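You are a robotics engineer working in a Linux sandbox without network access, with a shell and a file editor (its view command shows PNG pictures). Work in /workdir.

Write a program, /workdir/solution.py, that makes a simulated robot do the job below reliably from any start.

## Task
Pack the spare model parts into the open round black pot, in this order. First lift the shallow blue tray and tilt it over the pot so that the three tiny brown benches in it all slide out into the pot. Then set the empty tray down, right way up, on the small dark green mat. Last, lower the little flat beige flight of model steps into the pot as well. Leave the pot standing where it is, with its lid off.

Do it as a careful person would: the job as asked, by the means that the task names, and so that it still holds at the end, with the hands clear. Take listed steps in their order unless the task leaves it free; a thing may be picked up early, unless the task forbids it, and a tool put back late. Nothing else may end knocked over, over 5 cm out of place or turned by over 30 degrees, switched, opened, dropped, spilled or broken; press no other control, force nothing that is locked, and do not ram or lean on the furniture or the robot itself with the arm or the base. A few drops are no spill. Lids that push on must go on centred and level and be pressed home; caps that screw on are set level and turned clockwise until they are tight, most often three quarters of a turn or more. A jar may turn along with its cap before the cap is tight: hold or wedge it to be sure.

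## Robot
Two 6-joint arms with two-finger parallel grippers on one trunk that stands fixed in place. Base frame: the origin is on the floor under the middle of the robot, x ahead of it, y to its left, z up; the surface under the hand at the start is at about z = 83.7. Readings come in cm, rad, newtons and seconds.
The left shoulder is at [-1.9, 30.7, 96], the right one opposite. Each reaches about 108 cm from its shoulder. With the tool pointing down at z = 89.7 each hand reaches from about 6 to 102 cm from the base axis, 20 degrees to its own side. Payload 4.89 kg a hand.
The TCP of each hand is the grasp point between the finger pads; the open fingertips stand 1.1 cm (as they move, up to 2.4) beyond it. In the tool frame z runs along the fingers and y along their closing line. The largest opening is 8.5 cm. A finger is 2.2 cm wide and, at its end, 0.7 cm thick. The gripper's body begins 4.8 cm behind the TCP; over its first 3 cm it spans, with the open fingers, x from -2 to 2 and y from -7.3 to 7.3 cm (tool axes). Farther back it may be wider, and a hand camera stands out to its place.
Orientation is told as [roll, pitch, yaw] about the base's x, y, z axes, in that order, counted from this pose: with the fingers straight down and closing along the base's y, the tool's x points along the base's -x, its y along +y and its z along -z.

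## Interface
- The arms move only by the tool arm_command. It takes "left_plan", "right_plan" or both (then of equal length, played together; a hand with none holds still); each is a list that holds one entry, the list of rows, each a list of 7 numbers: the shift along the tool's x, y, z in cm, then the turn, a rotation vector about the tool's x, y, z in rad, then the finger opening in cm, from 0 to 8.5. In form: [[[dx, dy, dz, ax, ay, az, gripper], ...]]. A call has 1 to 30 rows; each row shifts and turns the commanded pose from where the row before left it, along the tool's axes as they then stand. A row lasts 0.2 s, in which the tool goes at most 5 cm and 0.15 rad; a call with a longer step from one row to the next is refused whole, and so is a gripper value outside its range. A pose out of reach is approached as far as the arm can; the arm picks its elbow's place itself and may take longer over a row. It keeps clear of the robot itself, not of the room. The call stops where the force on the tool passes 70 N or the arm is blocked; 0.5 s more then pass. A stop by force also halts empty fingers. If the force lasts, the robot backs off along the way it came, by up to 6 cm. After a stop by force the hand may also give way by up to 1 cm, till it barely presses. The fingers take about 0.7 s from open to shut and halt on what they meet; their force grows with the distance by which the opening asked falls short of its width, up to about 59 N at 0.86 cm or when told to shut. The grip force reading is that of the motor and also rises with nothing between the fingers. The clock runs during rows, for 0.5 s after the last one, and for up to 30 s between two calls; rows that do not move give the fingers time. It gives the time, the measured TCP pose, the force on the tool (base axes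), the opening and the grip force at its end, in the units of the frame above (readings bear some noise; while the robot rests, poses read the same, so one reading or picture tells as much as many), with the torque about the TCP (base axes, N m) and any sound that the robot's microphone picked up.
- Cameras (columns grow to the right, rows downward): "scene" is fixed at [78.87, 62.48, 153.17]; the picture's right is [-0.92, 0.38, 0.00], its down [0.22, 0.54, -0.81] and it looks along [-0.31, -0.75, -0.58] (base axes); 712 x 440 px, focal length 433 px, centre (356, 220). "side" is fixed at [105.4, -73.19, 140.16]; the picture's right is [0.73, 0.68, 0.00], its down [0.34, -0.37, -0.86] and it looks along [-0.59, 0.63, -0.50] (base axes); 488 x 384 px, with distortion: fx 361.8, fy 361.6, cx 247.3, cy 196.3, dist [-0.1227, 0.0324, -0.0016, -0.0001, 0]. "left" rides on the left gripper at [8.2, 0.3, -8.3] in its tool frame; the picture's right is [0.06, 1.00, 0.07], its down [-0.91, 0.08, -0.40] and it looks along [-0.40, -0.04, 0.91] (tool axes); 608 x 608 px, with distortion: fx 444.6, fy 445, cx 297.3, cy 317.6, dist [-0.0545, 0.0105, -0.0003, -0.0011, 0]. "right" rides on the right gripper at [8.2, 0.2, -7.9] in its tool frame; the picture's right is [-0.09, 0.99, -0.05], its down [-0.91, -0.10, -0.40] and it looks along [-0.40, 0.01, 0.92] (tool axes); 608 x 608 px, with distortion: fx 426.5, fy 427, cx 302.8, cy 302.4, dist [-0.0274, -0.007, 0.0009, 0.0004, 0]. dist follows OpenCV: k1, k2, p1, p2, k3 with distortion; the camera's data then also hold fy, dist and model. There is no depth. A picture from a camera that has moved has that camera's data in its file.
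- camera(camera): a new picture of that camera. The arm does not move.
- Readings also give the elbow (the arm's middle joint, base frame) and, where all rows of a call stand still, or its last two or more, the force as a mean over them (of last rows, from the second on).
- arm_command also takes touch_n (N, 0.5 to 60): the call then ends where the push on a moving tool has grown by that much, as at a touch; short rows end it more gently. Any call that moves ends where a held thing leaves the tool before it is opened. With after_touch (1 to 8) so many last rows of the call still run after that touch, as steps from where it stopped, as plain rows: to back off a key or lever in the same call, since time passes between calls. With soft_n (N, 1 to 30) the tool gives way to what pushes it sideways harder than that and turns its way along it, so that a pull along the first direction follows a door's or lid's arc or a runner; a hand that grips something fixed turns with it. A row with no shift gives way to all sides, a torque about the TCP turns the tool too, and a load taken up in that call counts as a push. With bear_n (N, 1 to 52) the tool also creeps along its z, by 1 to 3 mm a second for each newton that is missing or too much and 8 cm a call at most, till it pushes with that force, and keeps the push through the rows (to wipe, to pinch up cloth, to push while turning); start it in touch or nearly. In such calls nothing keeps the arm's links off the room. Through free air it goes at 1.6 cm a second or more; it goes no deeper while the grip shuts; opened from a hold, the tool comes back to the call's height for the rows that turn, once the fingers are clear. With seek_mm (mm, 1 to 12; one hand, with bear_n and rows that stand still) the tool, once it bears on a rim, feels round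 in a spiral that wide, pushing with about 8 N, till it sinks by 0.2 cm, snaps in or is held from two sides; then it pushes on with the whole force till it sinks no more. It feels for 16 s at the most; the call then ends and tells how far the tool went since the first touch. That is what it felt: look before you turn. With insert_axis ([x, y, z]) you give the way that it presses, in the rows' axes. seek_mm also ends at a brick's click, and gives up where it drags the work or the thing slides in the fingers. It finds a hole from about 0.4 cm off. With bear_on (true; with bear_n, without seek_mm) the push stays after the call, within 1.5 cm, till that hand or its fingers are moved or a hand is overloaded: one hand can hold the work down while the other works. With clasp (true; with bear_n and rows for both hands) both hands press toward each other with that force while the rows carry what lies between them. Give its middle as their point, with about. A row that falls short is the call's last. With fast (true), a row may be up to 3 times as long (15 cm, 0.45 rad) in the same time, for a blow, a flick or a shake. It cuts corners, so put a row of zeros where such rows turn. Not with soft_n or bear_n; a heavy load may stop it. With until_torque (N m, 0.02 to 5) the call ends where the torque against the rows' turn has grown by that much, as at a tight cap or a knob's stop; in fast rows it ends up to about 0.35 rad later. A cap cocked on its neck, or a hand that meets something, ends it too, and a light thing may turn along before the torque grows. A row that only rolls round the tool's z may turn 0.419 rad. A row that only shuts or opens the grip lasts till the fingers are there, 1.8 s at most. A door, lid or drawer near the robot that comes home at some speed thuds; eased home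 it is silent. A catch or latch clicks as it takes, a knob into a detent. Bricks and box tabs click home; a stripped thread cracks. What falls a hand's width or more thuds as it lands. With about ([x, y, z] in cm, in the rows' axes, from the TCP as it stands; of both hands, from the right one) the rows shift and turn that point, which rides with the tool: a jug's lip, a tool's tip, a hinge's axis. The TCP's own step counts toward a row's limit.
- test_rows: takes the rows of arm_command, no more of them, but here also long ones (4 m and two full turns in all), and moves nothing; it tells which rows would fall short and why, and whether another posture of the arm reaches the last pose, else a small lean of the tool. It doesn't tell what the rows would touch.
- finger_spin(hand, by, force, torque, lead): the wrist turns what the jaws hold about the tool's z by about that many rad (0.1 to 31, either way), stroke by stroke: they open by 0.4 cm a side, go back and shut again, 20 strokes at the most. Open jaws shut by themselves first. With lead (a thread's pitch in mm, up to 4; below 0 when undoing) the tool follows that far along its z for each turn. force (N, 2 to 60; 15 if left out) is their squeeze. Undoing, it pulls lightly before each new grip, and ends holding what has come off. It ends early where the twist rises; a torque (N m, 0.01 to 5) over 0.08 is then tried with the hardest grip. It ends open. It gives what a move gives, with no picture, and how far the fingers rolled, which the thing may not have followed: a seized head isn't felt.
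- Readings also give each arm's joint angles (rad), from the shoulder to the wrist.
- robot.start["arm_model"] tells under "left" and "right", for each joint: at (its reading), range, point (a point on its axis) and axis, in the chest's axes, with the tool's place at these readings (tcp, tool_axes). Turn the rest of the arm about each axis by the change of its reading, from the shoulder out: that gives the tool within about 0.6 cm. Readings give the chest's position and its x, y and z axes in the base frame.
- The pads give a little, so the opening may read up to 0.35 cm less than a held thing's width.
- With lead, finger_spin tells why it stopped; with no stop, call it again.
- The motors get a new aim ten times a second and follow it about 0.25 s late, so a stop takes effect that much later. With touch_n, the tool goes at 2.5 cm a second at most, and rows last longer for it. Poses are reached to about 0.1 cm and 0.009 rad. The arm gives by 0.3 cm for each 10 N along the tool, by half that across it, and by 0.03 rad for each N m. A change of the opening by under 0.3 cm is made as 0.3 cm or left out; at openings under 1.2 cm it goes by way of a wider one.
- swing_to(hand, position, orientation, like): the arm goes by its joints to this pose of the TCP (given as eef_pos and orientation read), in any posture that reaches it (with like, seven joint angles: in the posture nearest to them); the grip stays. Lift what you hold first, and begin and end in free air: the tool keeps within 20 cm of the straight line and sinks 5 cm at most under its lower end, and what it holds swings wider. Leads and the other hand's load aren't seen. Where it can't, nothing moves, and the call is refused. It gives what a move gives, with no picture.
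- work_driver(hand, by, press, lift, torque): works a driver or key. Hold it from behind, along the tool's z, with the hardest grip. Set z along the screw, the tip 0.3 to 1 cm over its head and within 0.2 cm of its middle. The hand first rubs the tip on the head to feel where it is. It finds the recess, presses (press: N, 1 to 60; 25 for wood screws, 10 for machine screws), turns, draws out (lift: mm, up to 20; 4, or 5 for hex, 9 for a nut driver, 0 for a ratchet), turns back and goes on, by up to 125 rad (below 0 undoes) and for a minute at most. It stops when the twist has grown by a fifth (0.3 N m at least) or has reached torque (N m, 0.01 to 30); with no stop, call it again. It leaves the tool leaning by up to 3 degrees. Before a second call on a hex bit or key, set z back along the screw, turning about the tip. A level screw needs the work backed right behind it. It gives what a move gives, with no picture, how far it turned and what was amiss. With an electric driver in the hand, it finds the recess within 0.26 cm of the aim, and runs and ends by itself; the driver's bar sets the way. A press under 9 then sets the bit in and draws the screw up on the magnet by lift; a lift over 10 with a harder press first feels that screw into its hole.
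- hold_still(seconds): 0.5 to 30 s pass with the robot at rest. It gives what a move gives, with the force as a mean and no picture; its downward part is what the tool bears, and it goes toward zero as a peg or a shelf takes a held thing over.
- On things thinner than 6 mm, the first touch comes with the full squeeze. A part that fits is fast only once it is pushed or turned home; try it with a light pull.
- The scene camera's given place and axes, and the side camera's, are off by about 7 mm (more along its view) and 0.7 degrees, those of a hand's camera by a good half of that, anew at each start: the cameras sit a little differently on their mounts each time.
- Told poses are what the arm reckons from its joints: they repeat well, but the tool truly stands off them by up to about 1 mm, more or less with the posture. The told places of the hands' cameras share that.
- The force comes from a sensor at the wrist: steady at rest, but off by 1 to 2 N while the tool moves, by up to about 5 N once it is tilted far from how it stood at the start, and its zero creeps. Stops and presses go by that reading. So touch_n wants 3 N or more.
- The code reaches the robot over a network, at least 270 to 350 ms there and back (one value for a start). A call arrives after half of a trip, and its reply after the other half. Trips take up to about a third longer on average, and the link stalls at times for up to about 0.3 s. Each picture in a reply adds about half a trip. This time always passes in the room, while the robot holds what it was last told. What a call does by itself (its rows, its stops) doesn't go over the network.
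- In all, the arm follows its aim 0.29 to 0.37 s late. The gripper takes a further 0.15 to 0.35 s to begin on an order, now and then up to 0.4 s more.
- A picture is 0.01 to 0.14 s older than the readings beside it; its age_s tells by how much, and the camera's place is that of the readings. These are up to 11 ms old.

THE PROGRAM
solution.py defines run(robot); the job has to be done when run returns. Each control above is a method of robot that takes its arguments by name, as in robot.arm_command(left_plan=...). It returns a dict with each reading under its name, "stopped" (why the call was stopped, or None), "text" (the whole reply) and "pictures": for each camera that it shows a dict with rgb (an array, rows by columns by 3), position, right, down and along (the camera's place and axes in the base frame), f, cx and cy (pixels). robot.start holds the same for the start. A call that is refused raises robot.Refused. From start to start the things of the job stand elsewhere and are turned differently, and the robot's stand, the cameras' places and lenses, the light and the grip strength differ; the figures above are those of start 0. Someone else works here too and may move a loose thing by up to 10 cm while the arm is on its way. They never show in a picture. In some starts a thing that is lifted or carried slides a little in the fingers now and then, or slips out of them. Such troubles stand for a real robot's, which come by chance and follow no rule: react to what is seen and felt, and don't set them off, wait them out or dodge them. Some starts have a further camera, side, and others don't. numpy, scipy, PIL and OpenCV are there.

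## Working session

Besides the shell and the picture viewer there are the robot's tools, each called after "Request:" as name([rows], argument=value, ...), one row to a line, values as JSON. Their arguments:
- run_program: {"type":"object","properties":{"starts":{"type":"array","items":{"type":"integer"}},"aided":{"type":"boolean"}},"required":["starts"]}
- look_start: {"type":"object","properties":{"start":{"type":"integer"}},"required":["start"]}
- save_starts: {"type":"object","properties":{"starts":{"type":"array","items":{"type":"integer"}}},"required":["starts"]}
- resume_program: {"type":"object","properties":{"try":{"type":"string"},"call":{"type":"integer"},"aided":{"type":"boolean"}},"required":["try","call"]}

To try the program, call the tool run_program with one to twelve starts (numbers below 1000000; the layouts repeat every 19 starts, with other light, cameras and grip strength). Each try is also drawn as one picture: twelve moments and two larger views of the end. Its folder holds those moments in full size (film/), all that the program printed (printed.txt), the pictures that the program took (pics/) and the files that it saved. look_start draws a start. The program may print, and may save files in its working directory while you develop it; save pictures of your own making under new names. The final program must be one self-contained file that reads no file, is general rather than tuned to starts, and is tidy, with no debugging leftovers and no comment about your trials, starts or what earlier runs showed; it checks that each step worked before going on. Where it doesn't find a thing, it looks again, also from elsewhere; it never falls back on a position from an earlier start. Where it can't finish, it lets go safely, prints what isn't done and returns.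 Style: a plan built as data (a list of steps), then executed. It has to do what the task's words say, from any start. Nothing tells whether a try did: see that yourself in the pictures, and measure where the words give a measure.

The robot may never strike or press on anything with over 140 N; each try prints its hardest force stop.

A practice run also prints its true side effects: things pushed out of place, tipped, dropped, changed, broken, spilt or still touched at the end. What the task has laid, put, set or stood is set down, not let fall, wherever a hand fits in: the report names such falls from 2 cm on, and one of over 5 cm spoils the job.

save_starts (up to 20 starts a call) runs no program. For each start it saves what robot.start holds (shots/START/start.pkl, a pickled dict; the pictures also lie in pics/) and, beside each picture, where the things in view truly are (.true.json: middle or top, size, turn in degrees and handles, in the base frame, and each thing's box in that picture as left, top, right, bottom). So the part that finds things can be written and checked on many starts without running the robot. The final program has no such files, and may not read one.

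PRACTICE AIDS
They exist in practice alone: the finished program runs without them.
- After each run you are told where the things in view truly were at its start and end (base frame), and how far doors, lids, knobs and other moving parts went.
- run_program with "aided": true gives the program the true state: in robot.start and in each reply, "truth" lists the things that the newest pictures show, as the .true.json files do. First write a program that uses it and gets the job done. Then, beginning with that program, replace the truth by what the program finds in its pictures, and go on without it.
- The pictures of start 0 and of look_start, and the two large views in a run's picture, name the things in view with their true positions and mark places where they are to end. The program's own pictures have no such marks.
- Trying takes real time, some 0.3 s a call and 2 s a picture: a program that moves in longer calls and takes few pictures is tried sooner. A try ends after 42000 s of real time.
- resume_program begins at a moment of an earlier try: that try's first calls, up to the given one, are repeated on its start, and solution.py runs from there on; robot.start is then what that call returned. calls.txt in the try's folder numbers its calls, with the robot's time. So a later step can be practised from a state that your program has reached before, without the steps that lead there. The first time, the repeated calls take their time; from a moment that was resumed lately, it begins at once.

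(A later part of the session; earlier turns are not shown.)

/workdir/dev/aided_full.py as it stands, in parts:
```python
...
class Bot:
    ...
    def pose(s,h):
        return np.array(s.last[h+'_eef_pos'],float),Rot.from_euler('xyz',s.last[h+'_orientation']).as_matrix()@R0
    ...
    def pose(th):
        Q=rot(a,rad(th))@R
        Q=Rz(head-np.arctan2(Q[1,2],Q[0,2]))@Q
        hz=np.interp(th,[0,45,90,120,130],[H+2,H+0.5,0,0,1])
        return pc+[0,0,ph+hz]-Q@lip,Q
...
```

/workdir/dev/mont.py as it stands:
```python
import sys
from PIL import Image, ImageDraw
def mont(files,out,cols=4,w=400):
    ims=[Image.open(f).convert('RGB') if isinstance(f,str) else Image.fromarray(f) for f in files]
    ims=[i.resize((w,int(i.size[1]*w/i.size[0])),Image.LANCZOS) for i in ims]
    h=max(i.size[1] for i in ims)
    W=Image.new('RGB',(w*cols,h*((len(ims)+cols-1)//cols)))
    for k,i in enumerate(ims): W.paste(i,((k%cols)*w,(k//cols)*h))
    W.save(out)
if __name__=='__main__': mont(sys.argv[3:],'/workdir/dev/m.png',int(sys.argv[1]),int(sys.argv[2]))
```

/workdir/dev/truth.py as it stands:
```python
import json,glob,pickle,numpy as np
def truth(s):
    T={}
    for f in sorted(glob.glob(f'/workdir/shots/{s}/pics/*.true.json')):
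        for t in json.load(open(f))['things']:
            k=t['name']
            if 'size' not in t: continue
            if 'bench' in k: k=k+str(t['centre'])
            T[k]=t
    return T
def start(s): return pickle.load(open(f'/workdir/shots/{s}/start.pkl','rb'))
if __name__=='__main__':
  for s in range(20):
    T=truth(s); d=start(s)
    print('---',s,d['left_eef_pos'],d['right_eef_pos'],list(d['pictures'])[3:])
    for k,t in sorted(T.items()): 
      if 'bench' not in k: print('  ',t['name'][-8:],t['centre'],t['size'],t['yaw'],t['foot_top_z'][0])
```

View /workdir/runs/005_start11/film.png

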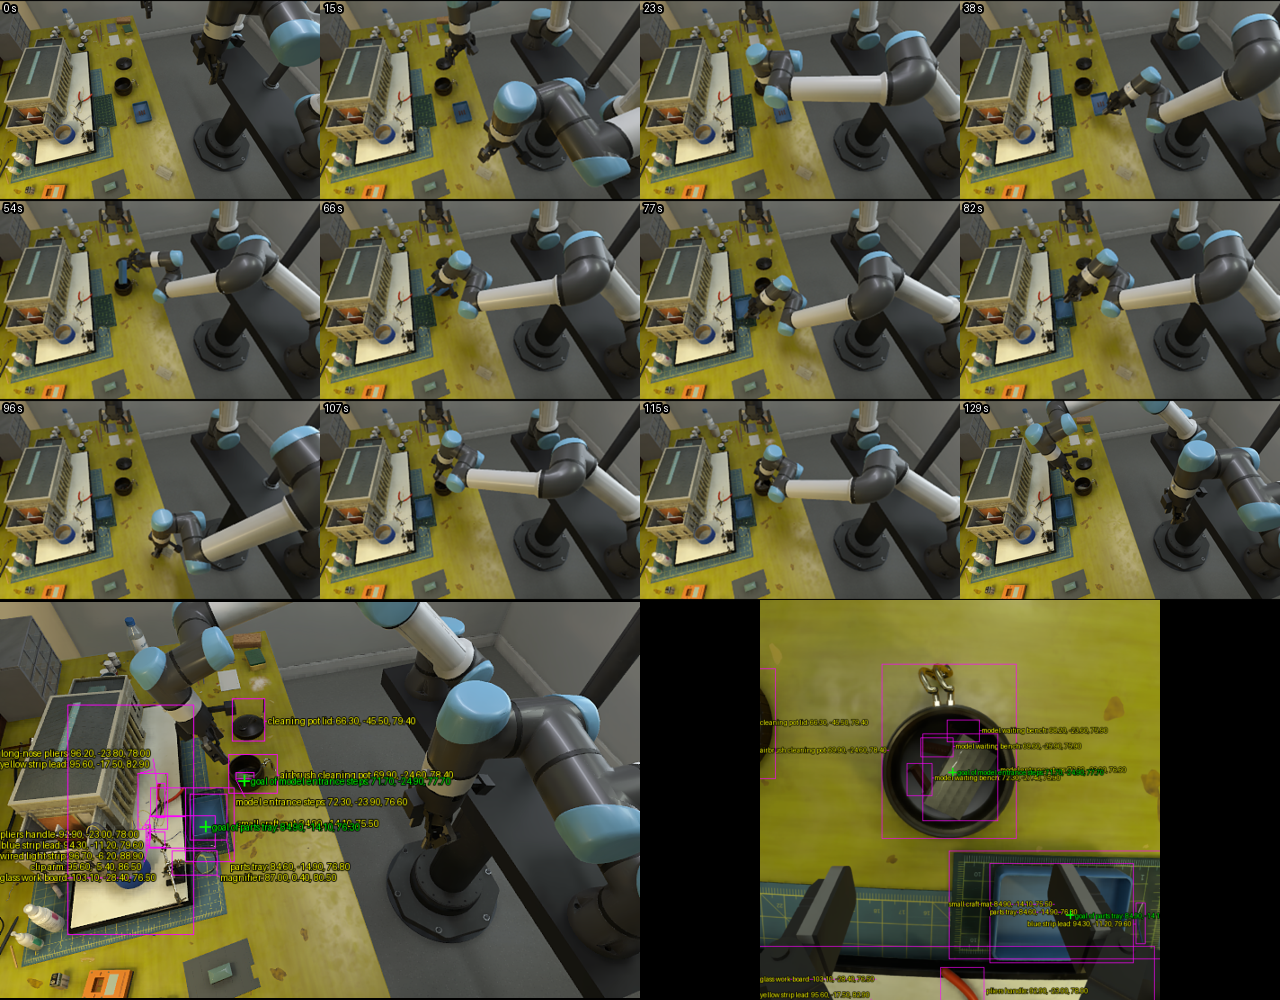

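```bash
cd /workdir
mkdir -p src; cat > src/a_geometry.py <<'E'
"""Pour the benches from the tray into the pot, put the tray on the mat, lower the steps into the pot.

Lengths are in cm in the base frame; angles are in degrees unless a name says otherwise.
"""
import itertools
from dataclasses import dataclass, replace

import cv2
import numpy as np
from scipy.optimize import least_squares
from scipy.spatial.transform import Rotation

UP = np.array([0.0, 0.0, 1.0])
HANDS = ("left", "right")
SIDE = {"left": 1, "right": -1}
OTHER = {"left": "right", "right": "left"}
WIDE_OPEN = 8.5
PAD_HALF_WIDTH = 1.1


# ------------------------------------------------------------------------------------ geometry

def turn(axis, angle):
    axis = np.asarray(axis, float)
    return Rotation.from_rotvec(axis / np.linalg.norm(axis) * np.radians(angle)).as_matrix()


def direction(heading):
    return turn(UP, heading)[:, 0]


def heading_of(vector):
    return float(np.degrees(np.arctan2(vector[1], vector[0])))


def wrap(angle, period=360.0):
    return (angle + period / 2) % period - period / 2


def flat_distance(a, b):
    return float(np.hypot(a[0] - b[0], a[1] - b[1]))


def at_height(point, z):
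    return np.array([point[0], point[1], z], float)


@dataclass(frozen=True, eq=False)
class Pose:
    p: np.ndarray
    R: np.ndarray

    def __matmul__(self, other):
        return Pose(self.p + self.R @ other.p, self.R @ other.R)

    def inverse(self):
        return Pose(-self.R.T @ self.p, self.R.T)

    def place(self, points):
        return np.asarray(points, float) @ self.R.T + self.p

    def shifted(self, by):
        return Pose(self.p + by, self.R)

    def raised(self, by):
        return self.shifted(by * UP)

    def at_height(self, z):
        return Pose(at_height(self.p, z), self.R)

    def apart(self, other):
        """Distance and angle to another pose."""
        angle = Rotation.from_matrix(self.R.T @ other.R).magnitude()
        return float(np.linalg.norm(self.p - other.p)), float(np.degrees(angle))

    def near(self, other, distance, angle):
        shift, twist = self.apart(other)
        return shift <= distance and twist <= angle

    @property
    def yaw(self):
        return heading_of(self.R[:, 0])

    @property
    def tilt(self):
        return float(np.degrees(np.arccos(np.clip(self.R[2, 2], -1, 1))))


def tool_axes(heading, lean=0.0):
    """Fingers down and leaning toward `heading`; the hand's camera trails behind them."""
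    return turn(UP, heading) @ turn([0, 1, 0], -lean) @ np.diag([-1.0, 1.0, -1.0])


def tool_heading(pose):
    return wrap(heading_of(pose.R[:, 1]) - 90)


def tip_reach(opening):
    """How far the fingertips stand beyond the TCP."""
    return float(np.sqrt(5.75 ** 2 - (opening / 2 - 0.55) ** 2) - 3.3)


def corners(xs, ys, zs):
    return np.array(list(itertools.product(xs, ys, zs)), float)


def ring(radius, z, count=36):
    a = np.linspace(0, 2 * np.pi, count, endpoint=False)
    return np.stack([radius * np.cos(a), radius * np.sin(a), np.full(count, z)], 1)


def hand_parts(opening):
    """Convex pieces of the fingers, their linkage and the palm, in the tool frame."""
    half, tip = opening / 2, tip_reach(opening)
    parts = [corners((-2, 2), (-4.2, 4.2), (-9, -4.8))]
    for s in (1, -1):
        parts.append(corners((-1.15, 1.15), (s * half, s * (half + 0.8)), (tip - 4, tip)))
        parts.append(corners((-0.9, 0.9), (s * half, s * (half + 1.4)), (tip - 4, tip - 0.5)))
        parts.append(np.vstack([corners((-1.5, 1.5), (s * half, s * (half + 1.6)), (tip - 3.7,)),
                                corners((-2, 2), (s * half, s * (half + 3.2)), (tip - 4.4,)),
                                corners((-2, 2), (s * 1.0, s * 7.0), (-8,))]))
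    return parts


E
cat > src/b_view.py <<'E'
# ------------------------------------------------------------------------------------ pictures

class View:
    """One picture, the pose of its camera, and the pixels that the robot does not hide."""

    def __init__(self, name, picture):
        self.name = name
        self.rgb = np.ascontiguousarray(picture["rgb"], np.uint8)
        axes = np.array([picture["right"], picture["down"], picture["along"]], float).T
        self.told = Pose(np.array(picture["position"], float), Rotation.from_matrix(axes).as_matrix())
        self.pose = self.told
        self.f = float(picture["f"])
        self.K = np.array([[self.f, 0, picture["cx"] - 0.5],
                           [0, picture.get("fy", self.f), picture["cy"] - 0.5], [0, 0, 1]], float)
        self.dist = np.array(picture.get("dist", np.zeros(5)), float)
        self.free = np.zeros(self.rgb.shape[:2], np.uint8)
        self.free[3:-3, 3:-3] = 1

    def project(self, points):
        c = (np.asarray(points, float) - self.pose.p) @ self.pose.R
        depth = np.maximum(c[..., 2], 0.5)
        x, y = c[..., 0] / depth, c[..., 1] / depth
        k1, k2, p1, p2, k3 = self.dist
        inside = x * x + y * y < 2.0
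        r = np.minimum(x * x + y * y, 2.0)
        k = 1 + k1 * r + k2 * r ** 2 + k3 * r ** 3
        u = x * k + inside * (2 * p1 * x * y + p2 * (r + 2 * x * x))
        v = y * k + inside * (p1 * (r + 2 * y * y) + 2 * p2 * x * y)
        return np.stack([self.K[0, 2] + self.K[0, 0] * u, self.K[1, 2] + self.K[1, 1] * v], -1)

    def rays(self, pixels):
        """Unit rays through pixels, in the camera's axes."""
        xy = cv2.undistortPoints(np.asarray(pixels, float).reshape(-1, 1, 2), self.K, self.dist)[:, 0]
        rays = np.column_stack([xy, np.ones(len(xy))])
        return rays / np.linalg.norm(rays, axis=1, keepdims=True)

    def on_plane(self, pixels, z):
        rays = self.rays(pixels) @ self.pose.R.T
        return self.pose.p + rays * ((z - self.pose.p[2]) / np.minimum(rays[:, 2], -1e-3))[:, None]

    def scale(self, point):
        """Pixels to the cm at a point."""
        return self.f / max(float((point - self.pose.p) @ self.pose.R[:, 2]), 3.0)

    def hull(self, points):
        pixels = self.project(points)
        return pixels[cv2.convexHull(pixels.astype(np.float32), returnPoints=False)[:, 0]]

    def silhouette(self, points, grow=0):
        mask = np.zeros_like(self.free)
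        if ((points - self.pose.p) @ self.pose.R[:, 2]).max() > 1:
            outline = np.round(self.hull(points)).astype(np.int32)
            cv2.fillConvexPoly(mask, outline, 1)
            if grow:
                cv2.polylines(mask, [outline], True, 1, 2 * int(grow))
        return mask

    def hide(self, points, grow=0):
        self.free = self.free & (1 - self.silhouette(points, grow))

    def sees(self, points):
        ahead = (np.asarray(points, float) - self.pose.p) @ self.pose.R[:, 2] > 2
        return ahead & (sample(self.free, self.project(points), cv2.INTER_NEAREST) > 0)


def sample(image, pixels, method=cv2.INTER_LINEAR):
    grid = np.asarray(pixels, np.float32)
    if grid.ndim == 3:
        return cv2.remap(image, grid, None, method)
    return cv2.remap(image, grid.reshape(1, -1, 2), None, method)[0]


def tints(rgb):
    """Brightness, and how yellow (against blue) and how red (against green) colours are."""
    r, g, b = (np.asarray(rgb, np.float32)[..., i] + 4 for i in range(3))
    return (r + g + b) / 3, (r + g - 2 * b) / (r + g + 2 * b), (r - g) / (r + g)


def wood_mask(view):
    light, yellow, red = tints(cv2.GaussianBlur(view.rgb, (0, 0), 1.0))
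    return (yellow > 0.27) & (red > -0.1) & (red < 0.33) & (light > 35) & (view.free > 0)


# ---------------------------------------------------------------------------- self-calibration

def cross_rays(origin_a, ray_a, origin_b, ray_b):
    """Where pairs of rays meet, the angle (rad) by which they miss, and the sine between them."""
    normal = np.cross(ray_a, ray_b)
    sine = np.maximum(np.linalg.norm(normal, axis=1), 1e-6)
    base = origin_b - origin_a
    ta = np.sum(np.cross(base, ray_b) * normal, 1) / sine ** 2
    tb = np.sum(np.cross(base, ray_a) * normal, 1) / sine ** 2
    points = (origin_a + ray_a * ta[:, None] + origin_b + ray_b * tb[:, None]) / 2
    miss = normal @ base / sine / np.maximum(np.hypot(ta, tb), 1.0)
    return points, np.where(np.minimum(ta, tb) > 8, miss, 1.0), sine


def match_views(views):
    """Features seen in two views each, as (view, pixels, view, pixels), that fit the told poses."""
    sift = cv2.SIFT_create(nfeatures=2500, contrastThreshold=0.012, enable_precise_upscale=True)
    found = []
    for view in views:
        keys, codes = sift.detectAndCompute(cv2.cvtColor(view.rgb, cv2.COLOR_RGB2GRAY), view.free)
        if len(keys) > 10:
            found.append((view, np.array([k.pt for k in keys]), codes))
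    pairs = []
    for (a, pixels_a, codes_a), (b, pixels_b, codes_b) in itertools.combinations(found, 2):
        best = [m for m, n in cv2.BFMatcher().knnMatch(codes_a, codes_b, k=2) if m.distance < 0.8 * n.distance]
        if not best:
            continue
        pa, pb = pixels_a[[m.queryIdx for m in best]], pixels_b[[m.trainIdx for m in best]]
        _, miss, sine = cross_rays(a.told.p, a.rays(pa) @ a.told.R.T, b.told.p, b.rays(pb) @ b.told.R.T)
        keep = (np.abs(miss) < 0.035) & (sine > 0.08)
        if keep.any():
            pairs.append((a, pa[keep], b, pb[keep]))
    return pairs


def calibrate(pairs):
    """How each hand's camera truly sits: the correction that makes the matched rays meet."""
    rays = [(a, a.rays(pa), b, b.rays(pb)) for a, pa, b, pb in pairs]
    usual = np.tile([0.3, 0.3, 0.4, 0.006, 0.006, 0.006], 2)

    def corrections(x):
        return {hand: Pose(v[:3], Rotation.from_rotvec(v[3:]).as_matrix())
                for hand, v in zip(HANDS, (x * usual).reshape(2, 6))}

    def misses(x):
        fix, out = corrections(x), [0.5 * x]
        for a, ra, b, rb in rays:
            A, B = a.told @ fix[a.name], b.told @ fix[b.name]
            out.append(a.f * cross_rays(A.p, ra @ A.R.T, B.p, rb @ B.R.T)[1])
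        return np.concatenate(out)

    x = np.zeros(12)
    for tolerance in (4.0, 1.5, 0.6):
        x = least_squares(misses, x, loss="cauchy", f_scale=tolerance, max_nfev=25).x
    return corrections(x)


def table_height(pairs):
    """The height shared by most of the features that lie amid bare wood; None if too few do."""
    heights = [np.zeros(0)]
    amid = {a: cv2.blur(wood_mask(a).astype(np.float32), (25, 25)) for a in {pair[0] for pair in pairs}}
    for a, pa, b, pb in pairs:
        points, miss, sine = cross_rays(a.pose.p, a.rays(pa) @ a.pose.R.T, b.pose.p, b.rays(pb) @ b.pose.R.T)
        heights.append(points[(np.abs(miss) * a.f < 1.0) & (sine > 0.25) & (sample(amid[a], pa) > 0.8), 2])
    heights = np.concatenate(heights)
    together = np.abs(heights[:, None] - heights) < 0.3
    if len(heights) == 0 or together.sum(1).max() < 10:
        return None
    return float(np.median(heights[together[together.sum(1).argmax()]]))


E
cat > dev/off.py <<'E'
import sys,glob,pickle,time,os
import numpy as np
src=''.join(open(f).read() for f in sorted(glob.glob('/workdir/src/*.py')))
open('/workdir/dev/_sol.py','w').write(src)
sys.path.insert(0,'/workdir/dev')
from _sol import *
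import _sol
from mont import mont
np.set_printoptions(precision=2,suppress=True,linewidth=200)
def toolpose(st,h): return Pose(np.array(st[h+'_eef_pos']),Rotation.from_euler('xyz',st[h+'_orientation']).as_matrix()@np.diag([-1.,1,-1]))
def mkview(d):
    v=View(d['cam'],d['pic']); v.tag=d['tag']; v.truth=d.get('truth'); v.state=d['state']
    for h in HANDS:
        T=toolpose(d['state'],h)
        for part in hand_parts(d['state'][h+'_finger_gap']): v.hide(T.place(part),22 if h==d['cam'] else 4)
    return v
def load(run):
    return [mkview(d) for d in pickle.load(open(run+'/data.pkl','rb'))]
E
cat > dev/t_cal.py <<'E'
from off import *
for run in sorted(glob.glob('/workdir/runs/005*')):
    V=load(run); t=time.time()
    S=[v for v in V if v.tag in('survey','start') and v.name in HANDS]
    pairs=match_views(S); t1=time.time(); fix=calibrate(pairs)
    for v in S: v.pose=v.told@fix[v.name]
    m=np.concatenate([a.f*cross_rays(a.pose.p,a.rays(pa)@a.pose.R.T,b.pose.p,b.rays(pb)@b.pose.R.T)[1] for a,pa,b,pb in pairs])
    z=table_height(pairs)
    print(run[-7:],len(m),(abs(m)<1).sum(),'med %.2f'%np.median(abs(m)),'dz %.2f'%(z-V[0].truth['parts tray']['foot_top_z'][0]),*[(fix[h].p,np.degrees(Rotation.from_matrix(fix[h].R).as_rotvec())) for h in HANDS],'%.1f %.1f'%(t1-t,time.time()-t1))
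    pickle.dump(({h:(f.p,f.R) for h,f in fix.items()},z),open('/workdir/dev/cal_'+os.path.basename(run)+'.pkl','wb'))
E
cd dev; python3 t_cal.py | sed 's/array//g'
```

```text
_start1 1592 970 med 0.59 dz -0.07 (([0.13, 0.31, 0.87]), ([-0.15, -0.19,  0.09])) (([ 0.25,  0.03, -0.04]), ([-0.  ,  0.12,  0.11])) 0.7 0.7
start11 1599 1011 med 0.53 dz -0.08 (([ 0.08, -0.14,  0.07]), ([-0.08,  0.37,  0.1 ])) (([ 0.39,  0.1 , -0.46]), ([ 0.05, -0.17,  0.11])) 0.7 0.8
_start2 2099 1273 med 0.56 dz -0.07 (([-0.49, -0.03,  0.07]), ([-0.16,  0.14, -0.05])) (([-0.18,  0.39,  0.69]), ([ 0.24, -0.22, -0.09])) 1.1 1.1
_start3 1760 980 med 0.74 dz -0.08 (([0.07, 0.16, 0.76]), ([-0.15, -0.56,  0.02])) (([-0.41,  0.4 , -0.45]), ([ 0.19, -0.06,  0.26])) 1.0 1.2
_start4 2152 1294 med 0.57 dz 0.06 (([ 0.02, -0.03,  0.08]), ([ 0.17, -0.18, -0.1 ])) (([-0.08,  0.05,  0.76]), ([ 0.07, -0.03, -0.02])) 1.0 1.2
_start5 1996 1242 med 0.54 dz 0.08 (([ 0.02, -0.16,  0.13]), ([ 0.14,  0.22, -0.06])) (([-0.03, -0.21, -0.89]), ([-0.32, -0.18, -0.62])) 1.3 1.0
_start8 1588 918 med 0.64 dz 0.04 (([-0.06,  0.14,  0.26]), ([ 0.09, -0.21,  0.02])) (([-0.19,  0.15,  0.32]), ([-0.4 , -0.14, -0.13])) 0.9 1.0
_start9 1448 821 med 0.75 dz -0.02 (([ 0.1 ,  0.15, -0.1 ]), ([ 0.5 , -0.26, -0.28])) (([ 0.37, -0.65, -0.24]), ([-0.15, -0.16, -0.42])) 0.8 0.9
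```

```bash
cd /workdir/dev; cat >> off.py <<'E'
def loadcal(run):
    V=load(run); fx,z=pickle.load(open('/workdir/dev/cal_'+os.path.basename(run)+'.pkl','rb'))
    for v in V:
        if v.name in fx: v.pose=v.told@Pose(*fx[v.name])
    return V,z
def shade(v):
    im=v.rgb.copy(); c,_=cv2.findContours(v.free,cv2.RETR_LIST,cv2.CHAIN_APPROX_SIMPLE); cv2.drawContours(im,c,-1,(255,0,0),1); cv2.putText(im,v.tag+' '+v.name,(5,22),0,0.8,(255,255,255),2); return im
E
python3 - <<'E'
from off import *
V,z=loadcal('/workdir/runs/005_start3')
mont([shade(v) for v in V if v.tag!='start'][:32],'m.png',8,240)
E
```

```text
(no output)
```

View /workdir/dev/m.png

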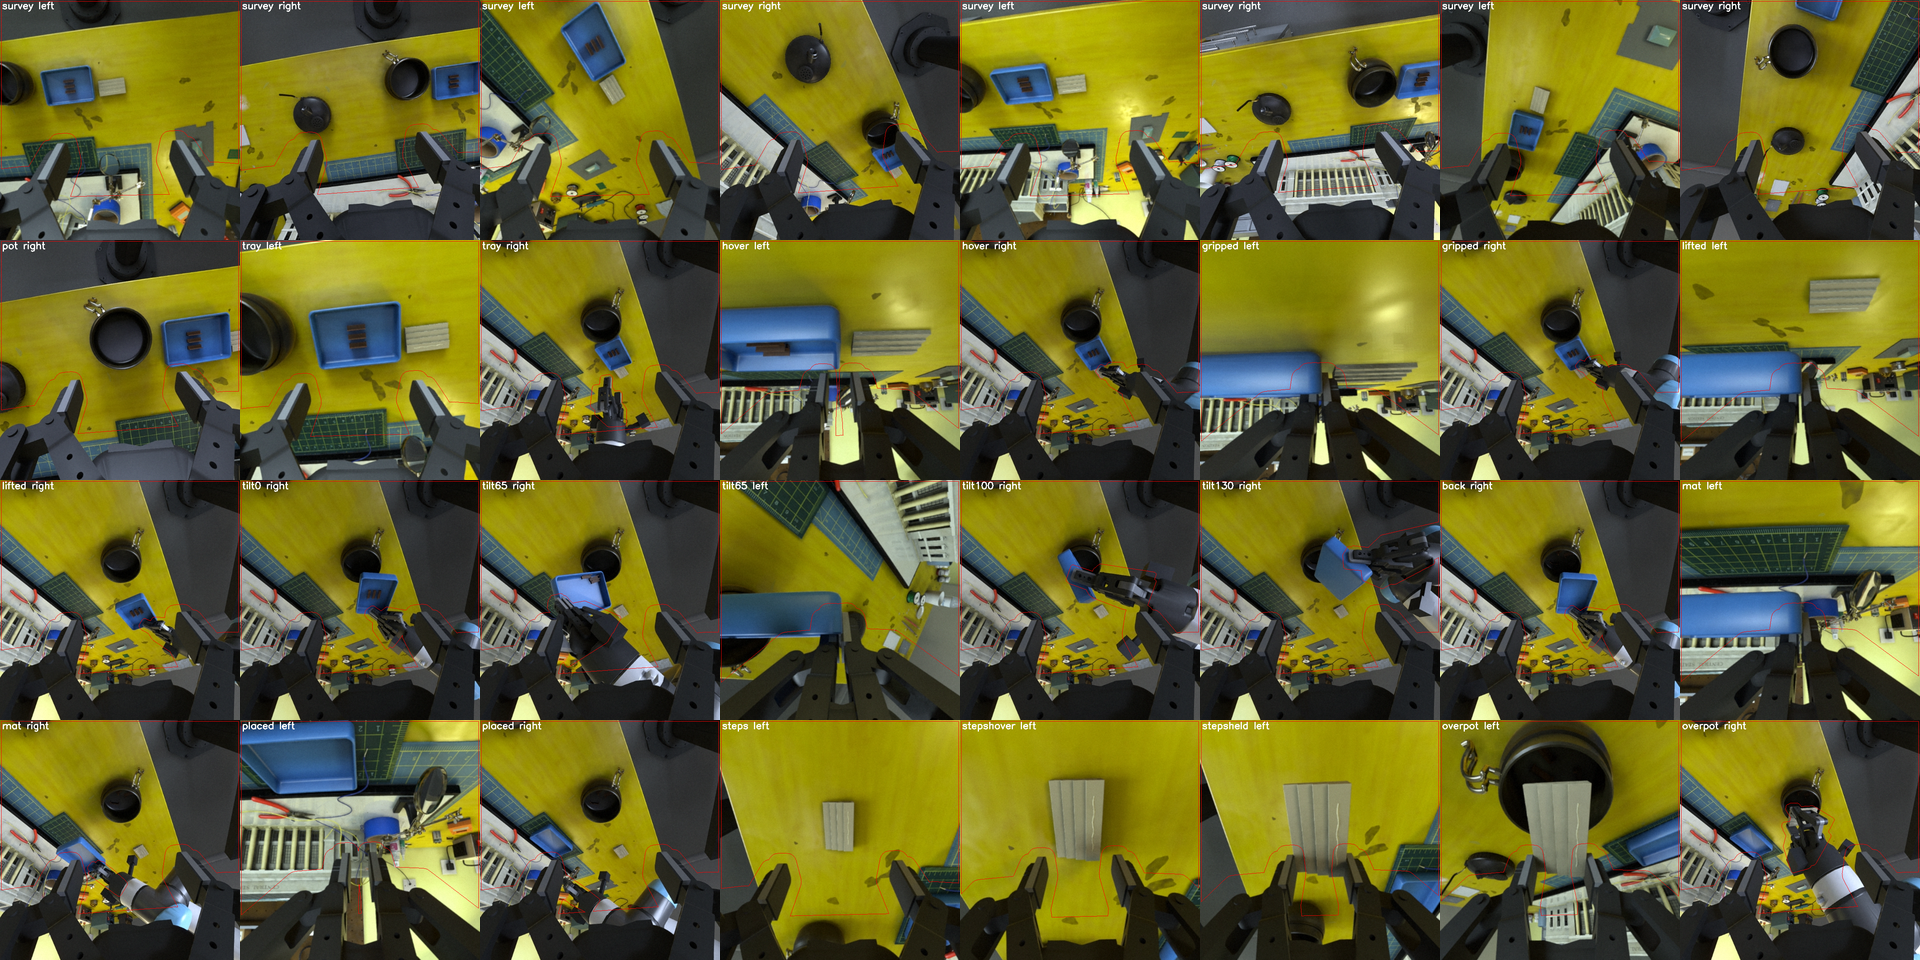

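```bash
cd /workdir/dev; cat > t_col.py <<'E'
from off import *
from truth import truth,start
def box(t,sh,z=None):
    L,W,H=t['size']; P=Pose(np.array(t['centre']),turn(UP,t['yaw']))
    return P.place(corners((-L/2+sh,L/2-sh),(-W/2+sh,W/2-sh),(0,)))
R={}
def add(v,T):
    tr,pot,st,mat=[T[k] for k in ('parts tray','airbrush cleaning pot','model entrance steps','small craft mat')]
    pc=np.array(pot['centre'])+turn(UP,pot['yaw'])@[0,2,0]
    M=Pose(np.array(mat['centre']),turn(UP,mat['yaw']))
    m={'tray':v.silhouette(box(tr,.8)),'steps':v.silhouette(box(st,1)),'mat':v.silhouette(box(mat,1.5)),'pot':v.silhouette(ring(4.5,0)+pc),
       'teal':v.silhouette(M.place(corners((14,28),(0,4),(0,))))|v.silhouette(M.place(corners((-20,-24),(0,4),(0,)))),
       'wood':v.silhouette(box(st,-3))&(1-v.silhouette(box(st,-1.5)))}
    l,y,r=tints(cv2.GaussianBlur(v.rgb,(0,0),1))
    g=(abs(y)<.15)&(abs(r)<.12)&(l>25)&(l<240)
    gy,gr=np.median(y[g]),np.median(r[g]); wl=np.median(l[wood_mask(v)])
    R.setdefault('grey',[]).append([wl,gy,gr,0,0,0])
    for k,mm in m.items():
        mm=(mm&v.free)>0
        if mm.sum()>60: R.setdefault(k,[]).append([np.median(l[mm]),np.median(y[mm]),np.median(r[mm]),np.median(l[mm])/wl,np.median(y[mm])-gy,np.median(r[mm])-gr])
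for s in range(20):
    d=start(s); T=truth(s)
    for c in HANDS: add(mkview(dict(cam=c,pic=d['pictures'][c],tag='',state=d)),T)
for run in sorted(glob.glob('/workdir/runs/005*')):
    for v in loadcal(run)[0]:
        if v.tag=='survey': add(v,v.truth)
for k,a in R.items():
    a=np.array(a); print(k,len(a)); print(np.percentile(a,[0,5,50,95,100],axis=0))
ims=[]
for run in sorted(glob.glob('/workdir/runs/005*')):
    V,z=loadcal(run); S=[v for v in V if v.tag in('survey','start') and v.name in HANDS]
    X,Y=np.meshgrid(np.arange(30,105,.25),np.arange(-70,70,.25),indexing='ij'); P=np.stack([X,Y,0*X+z+.3],-1)
    st=np.array([np.where(v.sees(P)[...,None],sample(v.rgb,v.project(P)),np.nan) for v in S],np.float32)
    ims.append(np.nan_to_num(np.nanmedian(st,0)).astype(np.uint8))
mont(ims[:6],'m.png',3,560)
E
python3 -W ignore t_col.py
```

```text
grey 104
[[ 83.    -0.05  -0.1    0.     0.     0.  ]
 [ 92.72  -0.02  -0.06   0.     0.     0.  ]
 [103.33   0.02  -0.02   0.     0.     0.  ]
 [132.47   0.06   0.01   0.     0.     0.  ]
 [137.     0.1    0.04   0.     0.     0.  ]]
tray 100
[[ 60.33  -0.4   -0.35   0.56  -0.37  -0.28]
 [ 70.67  -0.32  -0.28   0.65  -0.32  -0.24]
 [ 85.83  -0.24  -0.2    0.81  -0.26  -0.18]
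 [109.53  -0.18  -0.12   1.    -0.2   -0.11]
 [127.33  -0.15  -0.09   1.07  -0.18  -0.08]]
steps 58
[[116.67   0.06  -0.02   1.04   0.04   0.02]
 [119.18   0.07  -0.01   1.09   0.06   0.03]
 [146.17   0.12   0.03   1.34   0.11   0.04]
 [177.82   0.19   0.06   1.68   0.15   0.05]
 [196.     0.21   0.07   1.81   0.16   0.06]]
mat 103
[[36.67 -0.01 -0.24  0.37 -0.04 -0.2 ]
 [41.37  0.   -0.22  0.39 -0.03 -0.19]
 [51.67  0.05 -0.15  0.49  0.04 -0.14]
 [71.9   0.12 -0.07  0.69  0.08 -0.05]
 [80.33  0.15 -0.04  0.8   0.11 -0.03]]
pot 73
[[18.33 -0.07 -0.07  0.17 -0.1  -0.01]
 [19.73 -0.03 -0.05  0.2  -0.05 -0.  ]
 [29.    0.12  0.    0.28  0.12  0.03]
 [57.33  0.31  0.07  0.55  0.27  0.07]
 [90.67  0.38  0.09  0.77  0.35  0.11]]
teal 102
[[ 14.    -0.16  -0.23   0.13  -0.16  -0.17]
 [ 73.38  -0.12  -0.19   0.69  -0.13  -0.15]
 [ 94.33  -0.05  -0.13   0.89  -0.07  -0.12]
 [115.52   0.02  -0.07   1.11   0.    -0.06]
 [121.67   0.22   0.     1.24   0.18   0.  ]]
wood 66
[[ 64.33  -0.38  -0.27   0.65  -0.34  -0.25]
 [ 89.96   0.01  -0.01   0.87   0.    -0.01]
 [106.67   0.53   0.07   1.     0.51   0.1 ]
 [138.33   0.9    0.18   1.19   0.9    0.18]
 [158.67   0.93   0.2    1.3    0.95   0.21]]
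```

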